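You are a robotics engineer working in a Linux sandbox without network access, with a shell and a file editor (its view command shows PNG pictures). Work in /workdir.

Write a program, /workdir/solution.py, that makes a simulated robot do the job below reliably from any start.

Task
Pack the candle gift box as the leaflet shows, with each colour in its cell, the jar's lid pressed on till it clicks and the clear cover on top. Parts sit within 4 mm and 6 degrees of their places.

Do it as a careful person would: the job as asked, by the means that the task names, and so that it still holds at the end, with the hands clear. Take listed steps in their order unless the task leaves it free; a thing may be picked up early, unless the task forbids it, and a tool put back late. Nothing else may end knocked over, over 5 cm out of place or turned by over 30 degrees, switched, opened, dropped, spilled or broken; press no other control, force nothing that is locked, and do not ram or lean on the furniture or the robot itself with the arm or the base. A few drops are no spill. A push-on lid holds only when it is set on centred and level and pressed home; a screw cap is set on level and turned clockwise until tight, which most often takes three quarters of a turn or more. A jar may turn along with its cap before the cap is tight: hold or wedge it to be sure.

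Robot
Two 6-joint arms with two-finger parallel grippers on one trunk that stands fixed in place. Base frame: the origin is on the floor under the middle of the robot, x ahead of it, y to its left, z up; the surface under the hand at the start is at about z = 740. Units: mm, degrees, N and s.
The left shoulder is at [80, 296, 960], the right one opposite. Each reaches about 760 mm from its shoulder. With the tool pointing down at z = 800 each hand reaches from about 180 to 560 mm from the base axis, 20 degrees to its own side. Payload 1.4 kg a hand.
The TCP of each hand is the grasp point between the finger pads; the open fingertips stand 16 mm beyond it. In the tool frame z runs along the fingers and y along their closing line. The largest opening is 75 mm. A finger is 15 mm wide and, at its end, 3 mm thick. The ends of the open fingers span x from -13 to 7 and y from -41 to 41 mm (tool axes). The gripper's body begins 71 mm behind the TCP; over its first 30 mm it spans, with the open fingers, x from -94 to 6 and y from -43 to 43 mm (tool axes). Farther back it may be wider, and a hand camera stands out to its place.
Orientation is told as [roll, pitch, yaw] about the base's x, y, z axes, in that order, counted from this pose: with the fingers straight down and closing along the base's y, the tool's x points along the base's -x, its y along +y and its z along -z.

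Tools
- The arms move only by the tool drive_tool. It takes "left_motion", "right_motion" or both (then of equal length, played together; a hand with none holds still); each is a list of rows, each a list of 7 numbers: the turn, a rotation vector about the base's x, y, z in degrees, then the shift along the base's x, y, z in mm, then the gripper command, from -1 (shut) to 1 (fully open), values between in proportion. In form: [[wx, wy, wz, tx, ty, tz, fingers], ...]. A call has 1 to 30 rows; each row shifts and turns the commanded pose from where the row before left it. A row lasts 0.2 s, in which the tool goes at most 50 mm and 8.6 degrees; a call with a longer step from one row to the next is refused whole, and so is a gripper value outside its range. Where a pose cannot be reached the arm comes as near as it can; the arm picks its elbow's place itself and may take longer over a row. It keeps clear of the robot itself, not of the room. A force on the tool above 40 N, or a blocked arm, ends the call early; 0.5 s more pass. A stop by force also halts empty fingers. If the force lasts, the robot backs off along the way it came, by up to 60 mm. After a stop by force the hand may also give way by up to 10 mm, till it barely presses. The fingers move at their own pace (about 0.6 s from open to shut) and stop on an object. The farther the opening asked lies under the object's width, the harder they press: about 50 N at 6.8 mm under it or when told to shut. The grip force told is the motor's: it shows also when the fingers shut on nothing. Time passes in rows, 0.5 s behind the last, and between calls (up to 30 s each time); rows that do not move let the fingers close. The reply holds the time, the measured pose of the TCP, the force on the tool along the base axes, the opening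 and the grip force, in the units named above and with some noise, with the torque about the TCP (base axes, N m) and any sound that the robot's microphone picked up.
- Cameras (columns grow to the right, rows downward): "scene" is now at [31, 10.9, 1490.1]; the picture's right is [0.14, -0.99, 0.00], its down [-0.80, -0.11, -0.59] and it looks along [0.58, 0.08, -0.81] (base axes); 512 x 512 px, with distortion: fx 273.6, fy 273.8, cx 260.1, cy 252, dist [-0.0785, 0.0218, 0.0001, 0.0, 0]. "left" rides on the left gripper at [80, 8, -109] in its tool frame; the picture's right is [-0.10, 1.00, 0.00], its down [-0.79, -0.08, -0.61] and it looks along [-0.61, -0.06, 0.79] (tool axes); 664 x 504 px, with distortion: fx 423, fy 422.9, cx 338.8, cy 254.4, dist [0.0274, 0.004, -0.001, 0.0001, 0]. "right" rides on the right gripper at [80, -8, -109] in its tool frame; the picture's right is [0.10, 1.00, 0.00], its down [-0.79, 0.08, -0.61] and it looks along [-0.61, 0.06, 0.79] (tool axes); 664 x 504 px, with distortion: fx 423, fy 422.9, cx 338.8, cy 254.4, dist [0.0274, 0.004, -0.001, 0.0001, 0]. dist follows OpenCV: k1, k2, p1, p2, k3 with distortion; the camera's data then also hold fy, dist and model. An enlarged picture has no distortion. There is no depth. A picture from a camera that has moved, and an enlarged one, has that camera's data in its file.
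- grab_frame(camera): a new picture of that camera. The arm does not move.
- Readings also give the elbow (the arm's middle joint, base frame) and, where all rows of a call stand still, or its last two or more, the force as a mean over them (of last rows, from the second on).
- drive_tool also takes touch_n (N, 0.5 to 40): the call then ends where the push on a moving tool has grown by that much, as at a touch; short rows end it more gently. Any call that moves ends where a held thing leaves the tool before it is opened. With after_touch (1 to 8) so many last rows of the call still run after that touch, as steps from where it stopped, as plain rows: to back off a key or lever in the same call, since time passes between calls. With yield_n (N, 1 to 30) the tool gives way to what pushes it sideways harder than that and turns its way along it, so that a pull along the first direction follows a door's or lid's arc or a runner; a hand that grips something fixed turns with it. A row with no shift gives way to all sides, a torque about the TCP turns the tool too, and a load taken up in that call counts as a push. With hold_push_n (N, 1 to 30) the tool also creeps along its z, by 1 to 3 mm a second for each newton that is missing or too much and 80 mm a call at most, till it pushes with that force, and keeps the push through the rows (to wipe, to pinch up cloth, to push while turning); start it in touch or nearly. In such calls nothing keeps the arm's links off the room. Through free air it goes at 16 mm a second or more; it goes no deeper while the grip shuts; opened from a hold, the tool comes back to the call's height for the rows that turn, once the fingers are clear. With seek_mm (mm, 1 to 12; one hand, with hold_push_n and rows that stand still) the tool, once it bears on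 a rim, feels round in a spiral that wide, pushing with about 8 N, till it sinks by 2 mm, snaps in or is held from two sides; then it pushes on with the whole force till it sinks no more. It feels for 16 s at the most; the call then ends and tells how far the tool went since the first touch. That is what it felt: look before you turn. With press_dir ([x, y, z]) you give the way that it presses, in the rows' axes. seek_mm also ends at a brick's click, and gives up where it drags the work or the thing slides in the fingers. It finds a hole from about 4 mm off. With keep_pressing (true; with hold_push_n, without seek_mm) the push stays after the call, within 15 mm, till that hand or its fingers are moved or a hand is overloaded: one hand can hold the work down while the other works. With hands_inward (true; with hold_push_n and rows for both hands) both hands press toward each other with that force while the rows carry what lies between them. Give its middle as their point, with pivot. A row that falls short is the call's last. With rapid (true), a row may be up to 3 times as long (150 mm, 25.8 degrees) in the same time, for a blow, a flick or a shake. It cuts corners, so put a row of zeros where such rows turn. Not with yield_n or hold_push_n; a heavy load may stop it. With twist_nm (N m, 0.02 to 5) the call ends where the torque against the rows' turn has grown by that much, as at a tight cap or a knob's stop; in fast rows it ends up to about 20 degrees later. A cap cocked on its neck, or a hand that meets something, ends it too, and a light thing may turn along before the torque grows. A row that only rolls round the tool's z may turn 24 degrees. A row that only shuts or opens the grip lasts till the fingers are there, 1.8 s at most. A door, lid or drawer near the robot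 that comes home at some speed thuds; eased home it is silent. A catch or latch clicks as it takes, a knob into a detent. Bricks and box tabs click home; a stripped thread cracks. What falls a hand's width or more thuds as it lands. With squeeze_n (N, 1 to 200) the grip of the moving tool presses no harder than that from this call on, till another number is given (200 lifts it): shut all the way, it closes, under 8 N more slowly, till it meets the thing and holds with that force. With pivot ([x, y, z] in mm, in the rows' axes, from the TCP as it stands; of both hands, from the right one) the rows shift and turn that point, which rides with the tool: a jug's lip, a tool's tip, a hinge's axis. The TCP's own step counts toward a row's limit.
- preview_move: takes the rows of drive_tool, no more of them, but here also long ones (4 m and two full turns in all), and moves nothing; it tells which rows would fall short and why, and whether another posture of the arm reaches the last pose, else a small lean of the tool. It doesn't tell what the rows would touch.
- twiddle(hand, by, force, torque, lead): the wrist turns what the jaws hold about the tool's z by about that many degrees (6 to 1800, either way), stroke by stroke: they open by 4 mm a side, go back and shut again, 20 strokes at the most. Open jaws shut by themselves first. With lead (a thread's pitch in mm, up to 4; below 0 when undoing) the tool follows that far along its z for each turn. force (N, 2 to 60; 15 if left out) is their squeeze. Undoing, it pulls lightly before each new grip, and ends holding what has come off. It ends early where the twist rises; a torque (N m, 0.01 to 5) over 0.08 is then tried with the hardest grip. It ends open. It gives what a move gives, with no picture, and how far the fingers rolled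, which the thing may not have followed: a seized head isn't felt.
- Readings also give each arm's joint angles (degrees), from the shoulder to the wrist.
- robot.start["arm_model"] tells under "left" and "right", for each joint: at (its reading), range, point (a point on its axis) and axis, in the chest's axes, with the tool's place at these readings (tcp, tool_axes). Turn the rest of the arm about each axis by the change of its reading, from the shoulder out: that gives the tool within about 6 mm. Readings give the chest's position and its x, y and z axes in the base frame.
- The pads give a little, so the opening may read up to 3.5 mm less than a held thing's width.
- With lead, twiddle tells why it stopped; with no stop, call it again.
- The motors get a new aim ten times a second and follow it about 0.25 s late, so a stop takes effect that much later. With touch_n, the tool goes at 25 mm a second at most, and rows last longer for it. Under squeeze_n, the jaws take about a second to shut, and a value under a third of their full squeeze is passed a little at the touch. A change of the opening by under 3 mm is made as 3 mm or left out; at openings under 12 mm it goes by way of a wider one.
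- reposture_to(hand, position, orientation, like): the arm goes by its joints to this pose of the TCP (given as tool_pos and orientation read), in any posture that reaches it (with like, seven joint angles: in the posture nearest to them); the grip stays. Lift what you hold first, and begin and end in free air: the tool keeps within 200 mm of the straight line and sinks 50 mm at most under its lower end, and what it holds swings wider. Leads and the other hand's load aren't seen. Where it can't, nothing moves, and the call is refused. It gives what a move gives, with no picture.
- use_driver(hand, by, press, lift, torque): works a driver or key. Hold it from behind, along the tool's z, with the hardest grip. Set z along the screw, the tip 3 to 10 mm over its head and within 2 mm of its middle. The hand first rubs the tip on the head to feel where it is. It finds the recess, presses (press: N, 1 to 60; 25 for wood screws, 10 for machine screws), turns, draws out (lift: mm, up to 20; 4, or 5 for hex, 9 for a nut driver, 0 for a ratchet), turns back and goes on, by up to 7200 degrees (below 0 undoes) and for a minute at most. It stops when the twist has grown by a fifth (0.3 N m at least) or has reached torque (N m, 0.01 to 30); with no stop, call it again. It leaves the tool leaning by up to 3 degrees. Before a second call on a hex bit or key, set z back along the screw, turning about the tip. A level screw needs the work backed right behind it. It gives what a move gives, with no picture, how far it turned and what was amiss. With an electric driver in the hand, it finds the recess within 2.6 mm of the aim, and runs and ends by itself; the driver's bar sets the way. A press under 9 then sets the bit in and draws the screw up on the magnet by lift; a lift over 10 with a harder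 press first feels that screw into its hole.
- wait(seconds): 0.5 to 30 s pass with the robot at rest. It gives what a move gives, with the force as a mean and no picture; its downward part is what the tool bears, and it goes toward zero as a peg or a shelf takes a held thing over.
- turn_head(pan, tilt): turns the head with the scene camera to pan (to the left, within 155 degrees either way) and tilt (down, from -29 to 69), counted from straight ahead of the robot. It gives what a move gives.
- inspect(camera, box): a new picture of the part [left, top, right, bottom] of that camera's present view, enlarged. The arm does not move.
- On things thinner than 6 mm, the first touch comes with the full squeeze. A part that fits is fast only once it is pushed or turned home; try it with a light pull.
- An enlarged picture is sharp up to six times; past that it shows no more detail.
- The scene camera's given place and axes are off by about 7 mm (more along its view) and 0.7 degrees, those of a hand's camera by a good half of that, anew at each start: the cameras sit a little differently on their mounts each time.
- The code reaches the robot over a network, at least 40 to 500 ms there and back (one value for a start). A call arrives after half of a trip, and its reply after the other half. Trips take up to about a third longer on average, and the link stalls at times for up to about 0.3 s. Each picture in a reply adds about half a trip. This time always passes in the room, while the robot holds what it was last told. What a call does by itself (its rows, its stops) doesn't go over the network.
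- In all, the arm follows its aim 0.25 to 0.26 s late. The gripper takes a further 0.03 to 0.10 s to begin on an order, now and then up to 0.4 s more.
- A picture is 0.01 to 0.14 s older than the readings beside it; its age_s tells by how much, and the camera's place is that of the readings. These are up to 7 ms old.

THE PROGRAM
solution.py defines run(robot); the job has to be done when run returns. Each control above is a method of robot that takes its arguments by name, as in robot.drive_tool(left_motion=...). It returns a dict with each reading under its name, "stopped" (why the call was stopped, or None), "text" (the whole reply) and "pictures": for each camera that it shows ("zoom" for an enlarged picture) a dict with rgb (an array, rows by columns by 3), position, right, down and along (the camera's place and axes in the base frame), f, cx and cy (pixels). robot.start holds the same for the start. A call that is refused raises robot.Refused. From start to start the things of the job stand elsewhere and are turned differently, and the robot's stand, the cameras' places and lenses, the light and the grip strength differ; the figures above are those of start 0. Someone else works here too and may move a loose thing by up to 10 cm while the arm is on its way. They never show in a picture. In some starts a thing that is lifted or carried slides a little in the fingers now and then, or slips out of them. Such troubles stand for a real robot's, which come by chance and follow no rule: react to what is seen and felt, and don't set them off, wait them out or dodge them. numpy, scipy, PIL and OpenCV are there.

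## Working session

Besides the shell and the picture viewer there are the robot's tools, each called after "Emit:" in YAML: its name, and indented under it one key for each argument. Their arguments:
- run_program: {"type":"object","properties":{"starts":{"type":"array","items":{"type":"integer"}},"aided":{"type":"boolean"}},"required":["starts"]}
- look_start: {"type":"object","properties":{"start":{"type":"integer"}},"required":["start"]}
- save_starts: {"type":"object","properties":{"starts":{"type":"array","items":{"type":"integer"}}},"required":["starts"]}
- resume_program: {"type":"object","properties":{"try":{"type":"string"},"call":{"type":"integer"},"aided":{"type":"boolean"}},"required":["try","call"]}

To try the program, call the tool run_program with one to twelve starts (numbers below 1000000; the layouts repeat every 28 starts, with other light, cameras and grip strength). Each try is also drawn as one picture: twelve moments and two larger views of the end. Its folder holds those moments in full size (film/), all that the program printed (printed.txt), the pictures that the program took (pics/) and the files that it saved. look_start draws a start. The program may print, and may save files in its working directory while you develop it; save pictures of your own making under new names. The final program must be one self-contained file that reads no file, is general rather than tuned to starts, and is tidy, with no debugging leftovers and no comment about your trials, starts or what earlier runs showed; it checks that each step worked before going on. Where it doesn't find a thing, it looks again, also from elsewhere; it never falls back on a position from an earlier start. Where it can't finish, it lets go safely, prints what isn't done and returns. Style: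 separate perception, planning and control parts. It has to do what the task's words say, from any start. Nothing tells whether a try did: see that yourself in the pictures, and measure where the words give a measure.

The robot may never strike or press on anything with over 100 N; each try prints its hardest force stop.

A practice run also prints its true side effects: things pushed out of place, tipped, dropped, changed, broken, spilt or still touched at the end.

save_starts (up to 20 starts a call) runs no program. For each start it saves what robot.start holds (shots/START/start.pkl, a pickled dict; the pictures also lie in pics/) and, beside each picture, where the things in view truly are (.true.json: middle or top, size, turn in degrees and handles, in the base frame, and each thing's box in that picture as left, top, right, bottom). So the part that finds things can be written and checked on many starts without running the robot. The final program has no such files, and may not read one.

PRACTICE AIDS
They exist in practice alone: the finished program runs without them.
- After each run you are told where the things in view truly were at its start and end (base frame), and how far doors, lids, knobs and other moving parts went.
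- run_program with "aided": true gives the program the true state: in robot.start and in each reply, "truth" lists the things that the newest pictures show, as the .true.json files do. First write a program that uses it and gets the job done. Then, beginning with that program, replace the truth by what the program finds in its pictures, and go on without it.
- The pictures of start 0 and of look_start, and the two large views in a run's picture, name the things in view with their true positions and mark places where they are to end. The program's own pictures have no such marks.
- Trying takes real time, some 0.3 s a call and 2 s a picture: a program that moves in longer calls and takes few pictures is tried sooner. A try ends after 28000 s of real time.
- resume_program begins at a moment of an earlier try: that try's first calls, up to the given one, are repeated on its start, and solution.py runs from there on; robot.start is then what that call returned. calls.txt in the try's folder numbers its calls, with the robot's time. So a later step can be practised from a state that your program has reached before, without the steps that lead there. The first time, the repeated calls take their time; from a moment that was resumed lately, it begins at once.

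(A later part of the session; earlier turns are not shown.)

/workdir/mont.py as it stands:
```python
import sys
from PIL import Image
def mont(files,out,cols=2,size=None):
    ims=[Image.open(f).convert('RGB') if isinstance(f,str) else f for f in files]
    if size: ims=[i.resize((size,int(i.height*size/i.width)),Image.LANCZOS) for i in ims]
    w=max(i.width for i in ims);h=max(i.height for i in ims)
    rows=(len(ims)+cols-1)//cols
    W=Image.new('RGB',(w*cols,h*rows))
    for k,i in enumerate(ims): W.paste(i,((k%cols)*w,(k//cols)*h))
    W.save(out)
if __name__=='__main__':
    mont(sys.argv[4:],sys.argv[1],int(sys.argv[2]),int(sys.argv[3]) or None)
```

```bash
cd /workdir; cat src/ctl.py
```

```text
from plan import *
from close import *

# ---------------------------------------------------------------- control: the arm's soft joints

# The robot takes a row's turn and shift in steps of this size.
ROW_GRAIN = np.array([0.01] * 3 + [0.1] * 3)
STIFFNESS = np.array([80.0, 80.0, 80.0, 20.0, 10.0, 10.0])


class Trouble(Exception):
    """A step did not go as planned; the scene has to be looked at anew."""


class Lag:
    """Kalman filter for how far the joints stay behind their aims.

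    State: the mass at the hand that the motors do not allow for, a bias of each joint, and its friction band.
    """

    BAND = np.array([0.4, 1.2, 0.78, 0.62, 0.6, 0.56])
    UNLOADED, LOADED = np.array([[1, 0.41, 1, 0.85, 1, 1], [0, 0.2, 0, 0.13, 0, 0]])
    SCATTER = np.array([0.12, 0.25, 0.35, 0.25, 0.13, 0.13])
    # A short kick of the aim moves a joint by a share of what lies beyond so many friction bands.
    KICK_FROM, KICK_SHARE = np.array([[1.6, 1.7, 2.0, 1.2, 1.25, 1.1], [0.33, 0.6, 0.5, 0.42, 0.3, 0.32]])

    def __init__(self, hand):
        self.hand = hand
        self.x = np.r_[0.08, np.zeros(6), self.BAND]
        self.cov = np.diag(np.r_[0.08, np.full(6, 0.08), 0.15 * self.BAND] ** 2)

    def per_newton(self, q):
        """The degrees by which each joint has to be aimed higher for a newton that weighs on the hand."""
        tools = forward(self.hand, np.asarray(q)[..., None, :] + 0.05 * np.vstack([np.zeros(6), np.eye(6)]))
        height = tools[..., 2, 3]
        return np.degrees(np.degrees(height[..., 1:] - height[..., :1]) / 50 / STIFFNESS)

    def give(self, q):
        """The millimetres by which the hand yields to a newton from below."""
        return float(np.radians(self.per_newton(q)) ** 2 @ STIFFNESS * 1000)

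    def terms(self, q, sense):
        weight = 9.81 * self.per_newton(q)
        band = sense * (self.UNLOADED + self.LOADED * np.abs(weight))
        bias = np.ones_like(weight)[..., None] * np.eye(6)
        return np.concatenate([weight[..., None], bias, band[..., None] * np.eye(6)], -1)

    def aims(self, q, sense=0.0):
        """The aims at which the joints rest at q, or arrive there moving in that sense."""
        return q + self.terms(q, sense) @ self.x

    def kick(self, q, step, boost):
        return self.aims(q, np.sign(step) * (self.KICK_FROM + boost)) + step / self.KICK_SHARE

    def learn(self, q, aim, sense):
        self.cov += np.diag(np.r_[0.004, np.full(6, 0.01), 0.01 * self.BAND] ** 2)
        for j, row in zip(np.flatnonzero(sense), self.terms(q, sense)[sense != 0]):
            variance = row @ self.cov @ row + self.SCATTER[j] ** 2
            gain = self.cov @ row / variance
            self.x += gain * np.clip(aim[j] - q[j] - row @ self.x, *np.array([-2, 2]) * math.sqrt(variance))
            self.cov -= np.outer(gain, row @ self.cov)

    def slipped(self, by):
        """Joints that were to stay put have moved by these angles, so their bias is other than thought."""
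        self.x[1:7] -= 0.6 * by
        self.cov[1:7, 1:7] += np.diag(0.4 * by) ** 2

    def take_on(self, mass):
        self.x[0] += mass
        self.cov[0, 0] += (0.3 * mass) ** 2


class Arm:
    """Drives one arm along paths of joint readings, making up for its joints' lag."""

    FINE = [0, 3, 4, 5]

    def __init__(self, robot, hand):
        self.robot, self.hand = robot, hand
        self.tracker, self.lag = HandTracker(hand), Lag(hand)
        self.q = None
        self.fingers = 1.0
        self.load = None
        self.sounds = ""
        self.read(robot.start)
        self.aim, self.command = self.q.copy(), forward(hand, self.q)

    def read(self, reply):
        h = self.hand
        told = told_pose(reply[h + "_tool_pos"], reply[h + "_orientation"])
        q = np.delete(np.array(reply[h + "_joint angles"], float), 2)
        weight = np.array([20.0] * 3 + [10.0] * 3)
        slopes = pose_slopes(lambda at: forward(h, at), q) * weight[:, None]
        q += np.linalg.solve(slopes.T @ slopes + 100 * np.eye(6), slopes.T @ (gap(told, forward(h, q)) * weight))
        if self.q is not None:
            self.tracker.moved(np.abs(q - self.q).sum())
        self.q, self.reply = q, reply
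        self.opening = float(reply[h + "_grip_width"])
        self.force = np.array(reply[h + "_contact_force"], float)  # DEV
        self.sounds += "".join(line for line in reply["text"].lower().splitlines() if line.startswith("heard"))

    @property
    def tool(self):
        return self.tracker.tool(self.q)

    def play(self, aims, **options):
        """Sends joint aims as rows of the tool's motion."""
        aims = np.clip(np.atleast_2d(aims), JOINT_LOW + 0.3, JOINT_HIGH - 0.3)
        rows = []
        for target in forward(self.hand, aims):
            step = gap(target, self.command)
            for left in range(max(1, math.ceil(max(norm(step[:3]) / 8.4, norm(step[3:]) / 49))), 0, -1):
                row = np.round(gap(target, self.command) / left / ROW_GRAIN) * ROW_GRAIN
                self.command = nudged(self.command, row)
                rows.append(row.tolist() + [self.fingers])
        for first in range(0, len(rows), 30):
            self.read(self.robot.drive_tool(**{self.hand + "_motion": rows[first:first + 30]}, **options))
            stopped = self.reply["stopped"]
            if stopped or "out of reach" in self.reply["text"]:
                log("STOP", stopped, [l for l in self.reply["text"].splitlines() if "reach" in l], aims[-1])
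                self.reset_aim()
                if stopped or first + 30 < len(rows):
                    raise Trouble("the %s hand was stopped: %s" % (self.hand, stopped or "out of reach"))
                return
        self.aim = aims[-1]

    def reset_aim(self):
        """Sets the robot's aim to where the arm is, so that it is known again."""
        self.aim = np.clip(self.lag.aims(self.q), JOINT_LOW + 1, JOINT_HIGH - 1)
        tool = forward(self.hand, self.aim)
        angles = Rotation.from_matrix(tool[:3, :3] @ TOOL_DOWN).as_euler("xyz", degrees=True).round(1)
        self.command = told_pose(tool[:3, 3].round(1), angles)
        try:
            self.read(self.robot.reposture_to(hand=self.hand, position=self.command[:3, 3].tolist(),
                                              orientation=angles.tolist(), like=np.insert(self.aim, 2, 0).tolist()))
        except self.robot.Refused:
            log("REFUSED reposture")
            self.lag.cov[1:7, 1:7] += np.diag(Lag.BAND ** 2)

    def follow(self, path, pace=30.0, free=True):
        """Goes through the path at pace mm a row and leaves the joints at rest; free: nothing is touched."""
        path = np.vstack([self.q, path])
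        poses = forward(self.hand, path)
        steps = np.array([gap(b, a) for a, b in zip(poses, poses[1:])])
        sizes = [np.linalg.norm(steps[:, 3:], axis=1), 4.5 * np.linalg.norm(steps[:, :3], axis=1),
                 3.5 * np.abs(np.diff(path, axis=0)).max(1)]
        length = np.r_[0, np.cumsum(np.max(sizes, 0))]
        count = math.ceil(length[-1] / pace + 1e-6)
        speeds = np.r_[0.4, 0.8, np.ones(count - 2), 0.6, 0.25] if count > 2 else np.ones(count)
        marks = np.cumsum(speeds) / speeds.sum() * length[-1]
        points = np.stack([np.interp(marks, length, path[:, j]) for j in range(6)], 1)
        change = np.diff(np.vstack([self.q, points]), axis=0)
        sense = np.sign(change) * (np.abs(change) > 0.01) * (np.abs(change).sum(0) > 0.08)
        aims = self.lag.aims(points, sense)
        self.play(np.vstack([aims, aims[-1], aims[-1], self.lag.aims(points[-1])]))
        if free and norm(self.aim - self.lag.aims(points[-1])) < 1e-6:
            self.lag.learn(self.q, aims[-1], sense[-1] * (change[-4:].sum(0) * sense[-1] > 0.8))

    def line(self, target, spacing=8.0):
        """The readings along a straight way to a true pose."""
        now = self.tool
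        step = gap(target, now)
        count = max(1, math.ceil(max(norm(step[3:]), 4 * norm(step[:3])) / spacing))
        path, room = self.tracker.solve([nudged(now, step * (i + 1) / count) for i in range(count)])
        if room[-1] < -4:
            raise Trouble("the %s hand cannot reach its aim" % self.hand)
        return np.clip(path, JOINT_LOW + 1, JOINT_HIGH - 1)

    def go(self, target, pace=12.0, free=True):
        self.follow(self.line(target), pace, free)

    def miss(self, target, at):
        return gap(target @ pose(None, at), self.tool @ pose(None, at))

    def settle(self, target, tolerance, at=(0.0, 0.0, 0.0), tries=13, free=True):
        """Brings the tool's point `at` within the tolerance (turn, shift; base axes) of its target.

        The shoulder and elbow slip in jumps, so the finer joints do the work wherever they can,
        and the tolerance widens as the tries go on.
        """
        tolerance, boost = np.asarray(tolerance, float), np.zeros(6)
        for tried in range(tries + 1):
            miss = self.miss(target, at) / tolerance
            if np.abs(miss).max() <= 1 + 0.15 * max(0, tried - 4) or tried == tries:
                break
            slopes = pose_slopes(lambda q: self.tracker.tool(q) @ pose(None, at), self.q) / tolerance[:, None]
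            for joints in (self.FINE, self.FINE + [1], list(range(6))):
                step = np.zeros(6)
                part = slopes[:, joints]
                step[joints] = np.linalg.solve(part.T @ part + 0.02 * np.eye(len(joints)), part.T @ miss)
                if np.abs(miss - slopes @ step).max() < 0.7:
                    break
            step[np.abs(slopes * step).max(0) < 0.3] = 0
            before = self.q
            if np.abs(step).max() > 0.9:
                self.follow(before + step / max(1.0, np.abs(step).max() / 6), 8.0, free)
            else:
                self.play([self.lag.kick(before, step, boost), self.lag.aims(before + step)])
                boost += 0.8 * np.clip(np.abs(step) - np.sign(step) * (self.q - before), -0.3, 0.3) / Lag.BAND
            self.lag.slipped((self.q - before) * (free & (step == 0) & (np.abs(self.q - before) > 0.5)))
            log("        step", step, self.q - before, miss)
        log("      settle", tried, miss * tolerance)

    def grip(self, opening, squeeze=None, rows=2):
        """Sets the fingers' opening (0 shuts them) with the arm at rest."""
        self.fingers = float(np.clip(2 * opening / FULL_OPENING - 1, -1, 1))
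        options = {} if squeeze is None else {"squeeze_n": squeeze}
        self.play([self.aim] * rows, **options)

    @property
    def clicked(self):
        return "snap" in self.sounds or "click" in self.sounds

    def press(self, forces):
        """Pushes straight down with each force in turn, by aiming beyond the soft joints; ends at a click."""
        rest, per_newton = self.lag.aims(self.q), self.lag.per_newton(self.q)
        with contextlib.suppress(Trouble):
            for force in itertools.takewhile(lambda _: not self.clicked, forces):
                aim = rest - force * per_newton
                self.play([(self.aim + aim) / 2, aim, aim, aim])
                log("   press", force, self.tool[:3, 3], self.force, self.sounds)
            rest = self.lag.aims(self.q)
            self.play([(self.aim + rest) / 2, rest, rest])

    def look(self):
        """A picture of the hand's camera with the fingers blocked out."""
        view = take_picture(self.robot, self.hand)
        view.camera = self.tracker.camera(self.q)
        self.tracker.block_hand(view, self.opening)
        return view
```

```bash
cd /workdir; P=runs/037_start90/pics; python3 mont.py /tmp/m.png 3 520 $P/294_zoom.png $P/295_zoom.png $P/296_zoom.png $P/311_zoom.png $P/312_zoom.png $P/313_zoom.png $P/301_left.png $P/305_left.png runs/037_start90/film/06_634s.png
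```

```text
(no output)
```

View /tmp/m.png

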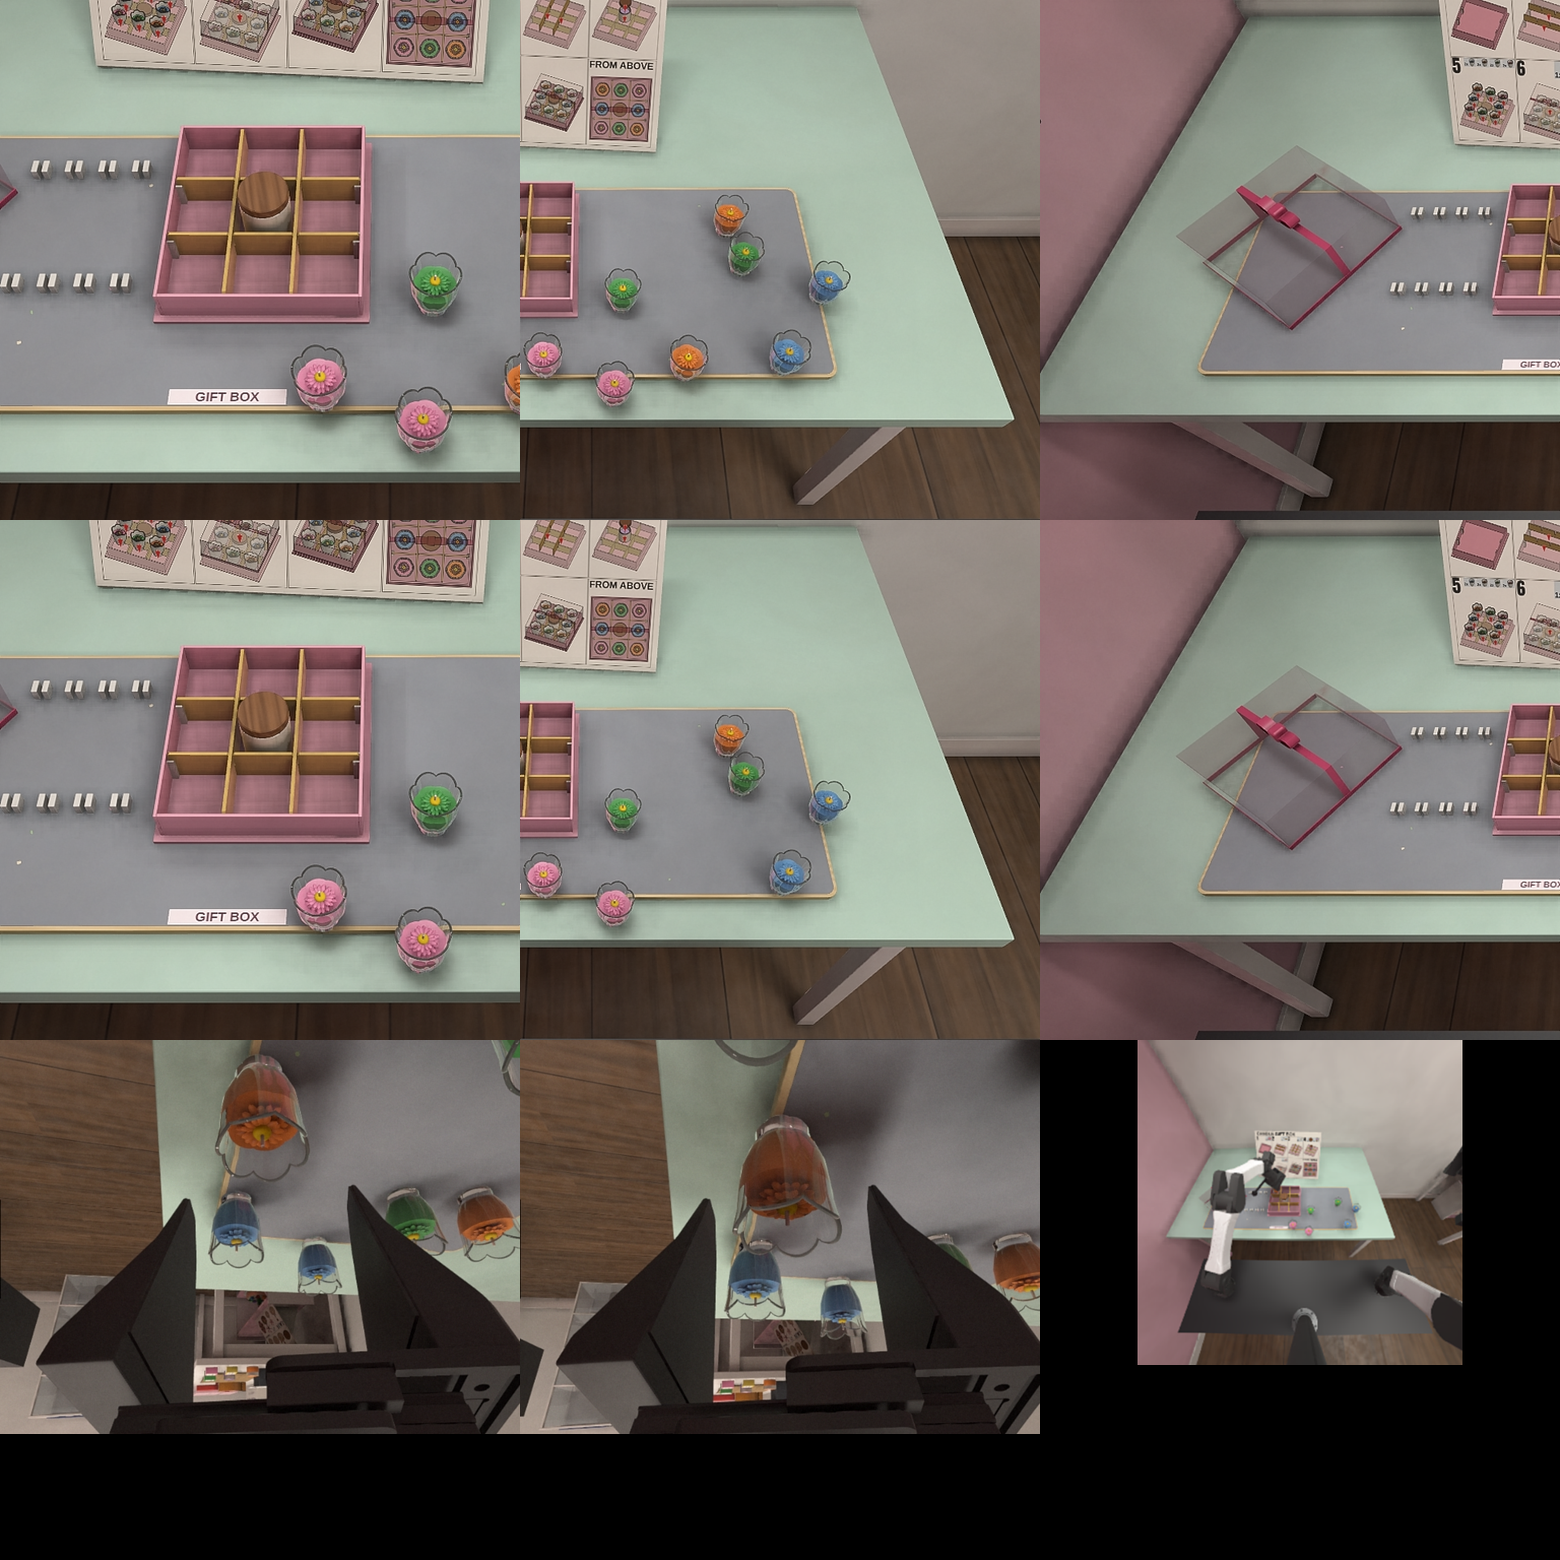

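```bash
cd /workdir; cat /tmp/tr.sh; cat /tmp/surv.py; cat src/steps.py; cat src/close.py
```

```text
for d in /workdir/runs/$1_start*; do echo "== $(basename $d) legs $(grep -c ^LEG $d/log.txt)"; grep -n -E "^(TROUBLE|STOP|REFUSED)|TEXT" $d/log.txt | grep -v "heard: snap" | cut -c1-${2:-110} | awk -F: '{k=$0; sub(/^[0-9]+:/,"",k); if(k==p){n++; next} if(n)print "     x"n+1; n=0; p=k; print} END{if(n)print "     x"n+1}' | head -${3:-12}; done
import sys,glob,os,re
d=sys.argv[1]; fs=sorted(glob.glob(d+'/pics/*.png'),key=lambda f:int(os.path.basename(f).split('_')[0]))
n=[int(os.path.basename(f).split('_')[0]) for f in fs]; z=['zoom' in f for f in fs]
out=[fs[i] for i in range(1,len(fs)-2) if z[i] and z[i+1] and z[i+2] and not z[i-1]]
print(*out)
from plan import *

# ---------------------------------------------------------------- planning: the leaflet's steps

Place = namedtuple("Place", "kind colour pose")
BOX_PULL, HARD_REACH = 44.0, 70.0
# How near its place a part has to be measured; this eases each time that it is set in anew.
NEAR, NEAR_AT_LAST = 2.7, 3.3


def leaflet_steps(scene):
    """The places of all parts, step by step; in each step the far ones come first."""
    box, across = scene.box, axis_rot(2, 90)
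    centre = box @ pose(None, UP * BOX_FLOOR)
    steps = [[Place(kind, None, box @ at) for at in card_places(kind)] for kind in CARDS]
    if scene.stock["closed jar", None]:
        steps += [[Place("closed jar", None, centre)]]
    else:
        jar = scene.first("jar").pose if scene.first("jar") else centre
        on_jar = pose(box[:3, :3], [*jar[:2, 3], centre[2, 3] + LID_SEAT])
        steps += [[Place("jar", None, centre)], [Place("lid", None, on_jar)]]
    tulips = [Place("tulip", scene.scheme[cell], box @ pose(across, [*(PITCH * cell), BOX_FLOOR])) for cell in CELLS]
    return steps + [tulips, [Place("cover", None, box @ pose(across, UP * FLANGE_TOP))]]


def distance_to(part, place):
    """How far a part is from a place of its kind, along the table."""
    same = (part.kind, part.colour) == (place.kind, place.colour)
    return norm(part.middle[:2] - place.pose[:2, 3]) if same else math.inf


def seated(part, place):
    """Whether the part sits well in the place; a lid that has not clicked onto the jar never does."""
    turned = 0 if part.kind in ROUND else abs(wrap(yaw_of(part.pose) - yaw_of(place.pose), 180))
    if part.kind == "cover":
        # The box's walls centre the cover unless it has caught on them, a wall's height up.
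        return distance_to(part, place) < 12 and turned < 5 and part.height_over(place.pose, part.pose) < 16
    if distance_to(part, place) > np.interp(part.times_boxed, (1, 3), (NEAR, NEAR_AT_LAST)) or part.kind == "lid":
        return False
    return abs(part.pose[2, 3] - place.pose[2, 3]) < 2.6 and tilt_of(part.pose) < 4 and turned < 3


def unfinished_steps(scene):
    """The steps that are not done, each with those of its places that are not yet filled."""
    def unfilled_in(step):
        return [place for place in step if not any(seated(part, place) for part in scene.parts)]

    steps = [(step, unfilled_in(step)) for step in leaflet_steps(scene)[-1 if scene.covered else 0:]]
    return [(step, unfilled) for step, unfilled in steps if unfilled]


def next_leg(scene, trackers):
    """The best leg towards an open place, with that place; parts that sit badly in their places come first."""
    step, unfilled = unfinished_steps(scene)[0]
    loose = [part for part in scene.parts if not any(seated(part, place) for place in step)]
    for place in sorted(unfilled, key=lambda place: all(distance_to(part, place) > 20 for part in loose)):
        there = [part for part in loose if distance_to(part, place) <= 20]
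        in_the_way = [part for part in loose
                      if part.kind == place.kind and norm(part.middle[:2] - place.pose[:2, 3]) < 44]
        if in_the_way and not there and place.kind in ROUND:
            there = [part for part in in_the_way if distance_to(part, place) < math.inf]
            if not there:
                continue
        parts = there or [part for part in loose if distance_to(part, place) < math.inf]
        for group in ([p for p in parts if tilt_of(p.pose) < 45], [p for p in parts if tilt_of(p.pose) >= 45]):
            legs = [leg for leg in (Planner(scene, trackers, part).towards(place.pose) for part in group) if leg]
            if legs:
                return min(legs, key=lambda leg: leg.cost), place
    return None, None


def box_pull(scene, trackers):
    """If the far divider's place is out of reach: a leg that draws the box nearer, or first clears its way."""
    far = Part("short", scene.box @ card_places("short")[0])
    if any(p.kind in CARDS and scene.in_box(p.middle) for p in scene.parts):
        return None
    if min(Planner(scene, trackers, far).costs(hand, far.pose).min() for hand in trackers) < HARD_REACH:
        return None
    by = -scene.box[:3, 0] * BOX_PULL
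    way = Block(scene.box, (-FLANGE[0] - BOX_PULL, -FLANGE[1], 0), (0, FLANGE[1], 100))
    for part in scene.parts:
        if part.kind not in CARDS and way.distance(apply(part.pose, skin_of(part))).min() < 8:
            planner = Planner(scene, trackers, part)
            spots = [spot for spot in planner.spots() if way.distance(apply(spot, skin_of(part))).min() > 25]
            return planner.by_way_of(spots, lambda spot, rough: 0.0)
    wall = Part("short", scene.box @ pose(axis_rot(2, 90), (-BOX_IN[0] - CARD_HALF, 0, BOX_FLOOR)))
    return Planner(scene, trackers, wall).leg(wall.pose, shifted(wall.pose, by), turn=False)
from scene import *

# ---------------------------------------------------------------- perception: parts at and in the hand

# How a part may have slid between the fingers: a turn about their closing line, and shifts along the pads.
SMALL_SLIDES = np.vstack([np.zeros(3), np.diag([8.0, 5.0, 5.0]), np.diag([-8.0, -5.0, -5.0])])
LARGE_SLIDES = [(turn, x, z) for turn in (-32, -20, -10, 0, 10, 20, 32) for x in (-7, 0, 7) for z in (-6, 1, 8)]
# How far a part that has not slid may sit from where it was grasped (turns and shifts in the tool frame).
HELD_SPREAD = {**dict.fromkeys(CARDS, (0.3, 1, 0.3, 1.2, 0.3, 1)), **dict.fromkeys(ROUND, (2, 3, 2, 2, 0.6, 2)),
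               "cover": (1, 1.5, 2, 2, 0.7, 2)}
# The share of a part's edges at which it counts as seen.
SEEN = 0.24


def landmarks(scene, skip=None):
    """The things by which a hand finds its true pose: the box and the dividers."""
    cards = [p for p in scene.parts if p is not skip and p.kind in CARDS and scene.in_box(p.middle, 170)]
    return [(scene.box_model(), scene.box)] + [(scene.visible(p)(p.pose), p.pose) for p in cards]


def sight_part(scene, part, view, doubt=1.0):
    """Measures a part in a picture of the hand's camera; gives the share of its edges that show."""
    if part.kind in CARDS:
        spread = np.array([0.5, 0.5, 0.8, 3, 3, 2])
    elif part.kind == "cover":
        spread = np.array([1.2, 1.2, 2, 5, 5, 3])
    elif tilt_of(part.pose) < 2.5:
        spread = np.array([0.6, 0.6, 8, 5, 5, 2])
    else:
        spread = np.array([8, 8, 8, 5, 5, 3.5])
    start, middle = part.pose, apply(part.pose, UP * part.size[2] * 0.7)
    sight = Sight(view, scene.visible(part)(start), lambda x: inv(view.camera) @ part.nudged(start, x), 1.6,
                  1.0 if part.kind in ROUND else 0.6)
    starts = [np.zeros(6)]
    for turn in best_shifts(sight, starts[0], int(40 * doubt), 3):
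        pixel = view.project(exp_rot(turn) @ apply(inv(view.camera), middle))
        starts.append(np.r_[0, 0, 0, view.on_level(pixel, middle[2]) - middle])
    if part.kind == "lid" and spread[0] > 1 and doubt >= 1:
        out = scene.board_depth(middle)[1]
        starts += [x + np.r_[np.cross(UP, out) * tilt, 0, 0, 0] for x in starts[:2] for tilt in (-10, 10)]
    if part.kind == "tulip" and spread[0] < 1 and doubt >= 1 and scene.in_box(middle):
        # In a cell, the head camera does not show how the lobes are turned.
        spread[2] = 20
        starts += [x + np.r_[0, 0, turn, 0, 0, 0] for x in starts[:2] for turn in (-20, 20)]
    fits = [fit_edges([sight], x, spread * doubt, (10, 6, 4, 2.5, 2)) for x in starts]
    fit = max(fits, key=lambda f: f.share - 0.004 * f.surprise)
    log("   sight", view.name, part.name, "score %.0f share %.2f surprise %.1f" % (fit.score, fit.share, fit.surprise), fit.x)
    if fit.surprise > 60:
        return 0.0
    if fit.share > SEEN and fit.score > 6:
        part.pose = part.nudged(start, fit.x)
    return fit.share


class Load:
    """A part between the fingers, and its pose in the tool frame."""

    def __init__(self, part, held):
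        self.part, self.origin, self.goal, self.attempts, self.doubtful = part, part.pose, None, 0, False
        self.failed_at = []
        # The shut fingers have squared the part: a divider lies flat between them, and so does the axis of any other.
        axis, normal = held[:3, 2], held[:3, 1] * np.sign(held[1, 1])
        held = pose(turn_onto(normal, (0, 1, 0)) if part.kind in CARDS else turn_onto(axis, axis * (1, 0, 1))) @ held
        self.grasped = self.held = self.seat = shifted(held, (0, -held[1, 3], 0))
        self.skew = wrap(math.degrees(math.atan2(held[1, 0], held[1, 1])), 180)
        self.askew = part.kind == "cover" and abs(self.skew) > 8

    def blocking(self, view, tool):
        """A copy of the picture with the part blocked out."""
        view = copy.copy(view)
        if self.part.kind != "cover":
            block_out(view, [apply(inv(view.camera) @ tool @ self.held, self.part.corners())], 6)
        return view

    def follow_turn(self, close, to_camera):
        """Finds how far a cover that was taken askew has turned towards lying square between the fingers."""
        def fit_from(start):
            def held(x):
                return pose(exp_rot(x[:3]), x[3:]) @ start
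            sight = Sight(close, cover_edges, lambda x: to_camera @ held(x), 2.5, 0.6)
            fit = fit_edges([sight], np.zeros(6), (5, 8, 5, 4, 2, 4), (14, 8, 5, 3, 2, 2))
            return fit.score, held(fit.x)

        fits = [fit_from(self.grasped @ pose(axis_rot(2, turn))) for turn in np.linspace(0, -self.skew, 9)]
        self.held = self.seat = max(fits, key=lambda fit: fit[0])[1]

    def measure(self, scene, tracker, q, close, far=None):
        """Finds how the part sits, from the hand's picture and the head's; tells whether they agree with it being held.

        `seat` also takes up the hand's own error. A part that is hidden keeps its pose.
        """
        part, tool, to_camera = self.part, tracker.tool(q), inv(tracker.mount())

        def held(x):
            return pose(exp_rot(x[:3]), x[3:6]) @ self.held

        def merit(fit):
            return fit.share - 0.003 * fit.surprise

        if self.askew:
            self.follow_turn(close, to_camera)
        leeway, last = (1.2, (3, 3)) if part.kind in ROUND else (0.6, (2, 2))
        model = scene.visible(part)(tool @ self.held)
        near_model = held_lid_edges if part.kind == "lid" else model
        sights = [Sight(close, near_model, lambda x: to_camera @ held(x), 2.5, leeway)]
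        if far is not None:
            sights.append(Sight(far, model, lambda x: inv(far.camera) @ nudged(tool, x[6:]) @ held(x)))
        spread = np.r_[HELD_SPREAD[part.kind], 0.15, 0.15, 0.15, 0.5, 0.5, 0.5]
        fit = fit_edges(sights, np.zeros(12), spread, (8, 5, 3, *last))
        if fit.tried < 15:
            return True
        for slides, wider in ((SMALL_SLIDES, (6, 5, 5)), (LARGE_SLIDES, (20, 10, 10))):
            spread[[1, 3, 5]] = wider
            starts = [np.r_[0, turn, 0, x, 0, z, np.zeros(6)] for turn, x, z in slides]
            slid = max((fit_edges(sights, start, spread, (14, 8, 5, 3, *last)) for start in starts), key=merit)
            fit = slid if merit(slid) > 1.2 * merit(fit) and slid.score > fit.score + 3 else fit
            if fit.share > 0.36:
                break
        log("   load", close.name, far and far.name, "score %.0f share %.2f surprise %.1f" % (fit.score, fit.share, fit.surprise), fit.x[:6])
        if fit.share < 0.28:
            return False
        self.doubtful |= abs(fit.x[1]) > 2 or norm(fit.x[3:6]) > 2.5
        self.held, self.seat = held(fit.x), inv(tool) @ nudged(tool, fit.x[6:]) @ held(fit.x)
        return True
```

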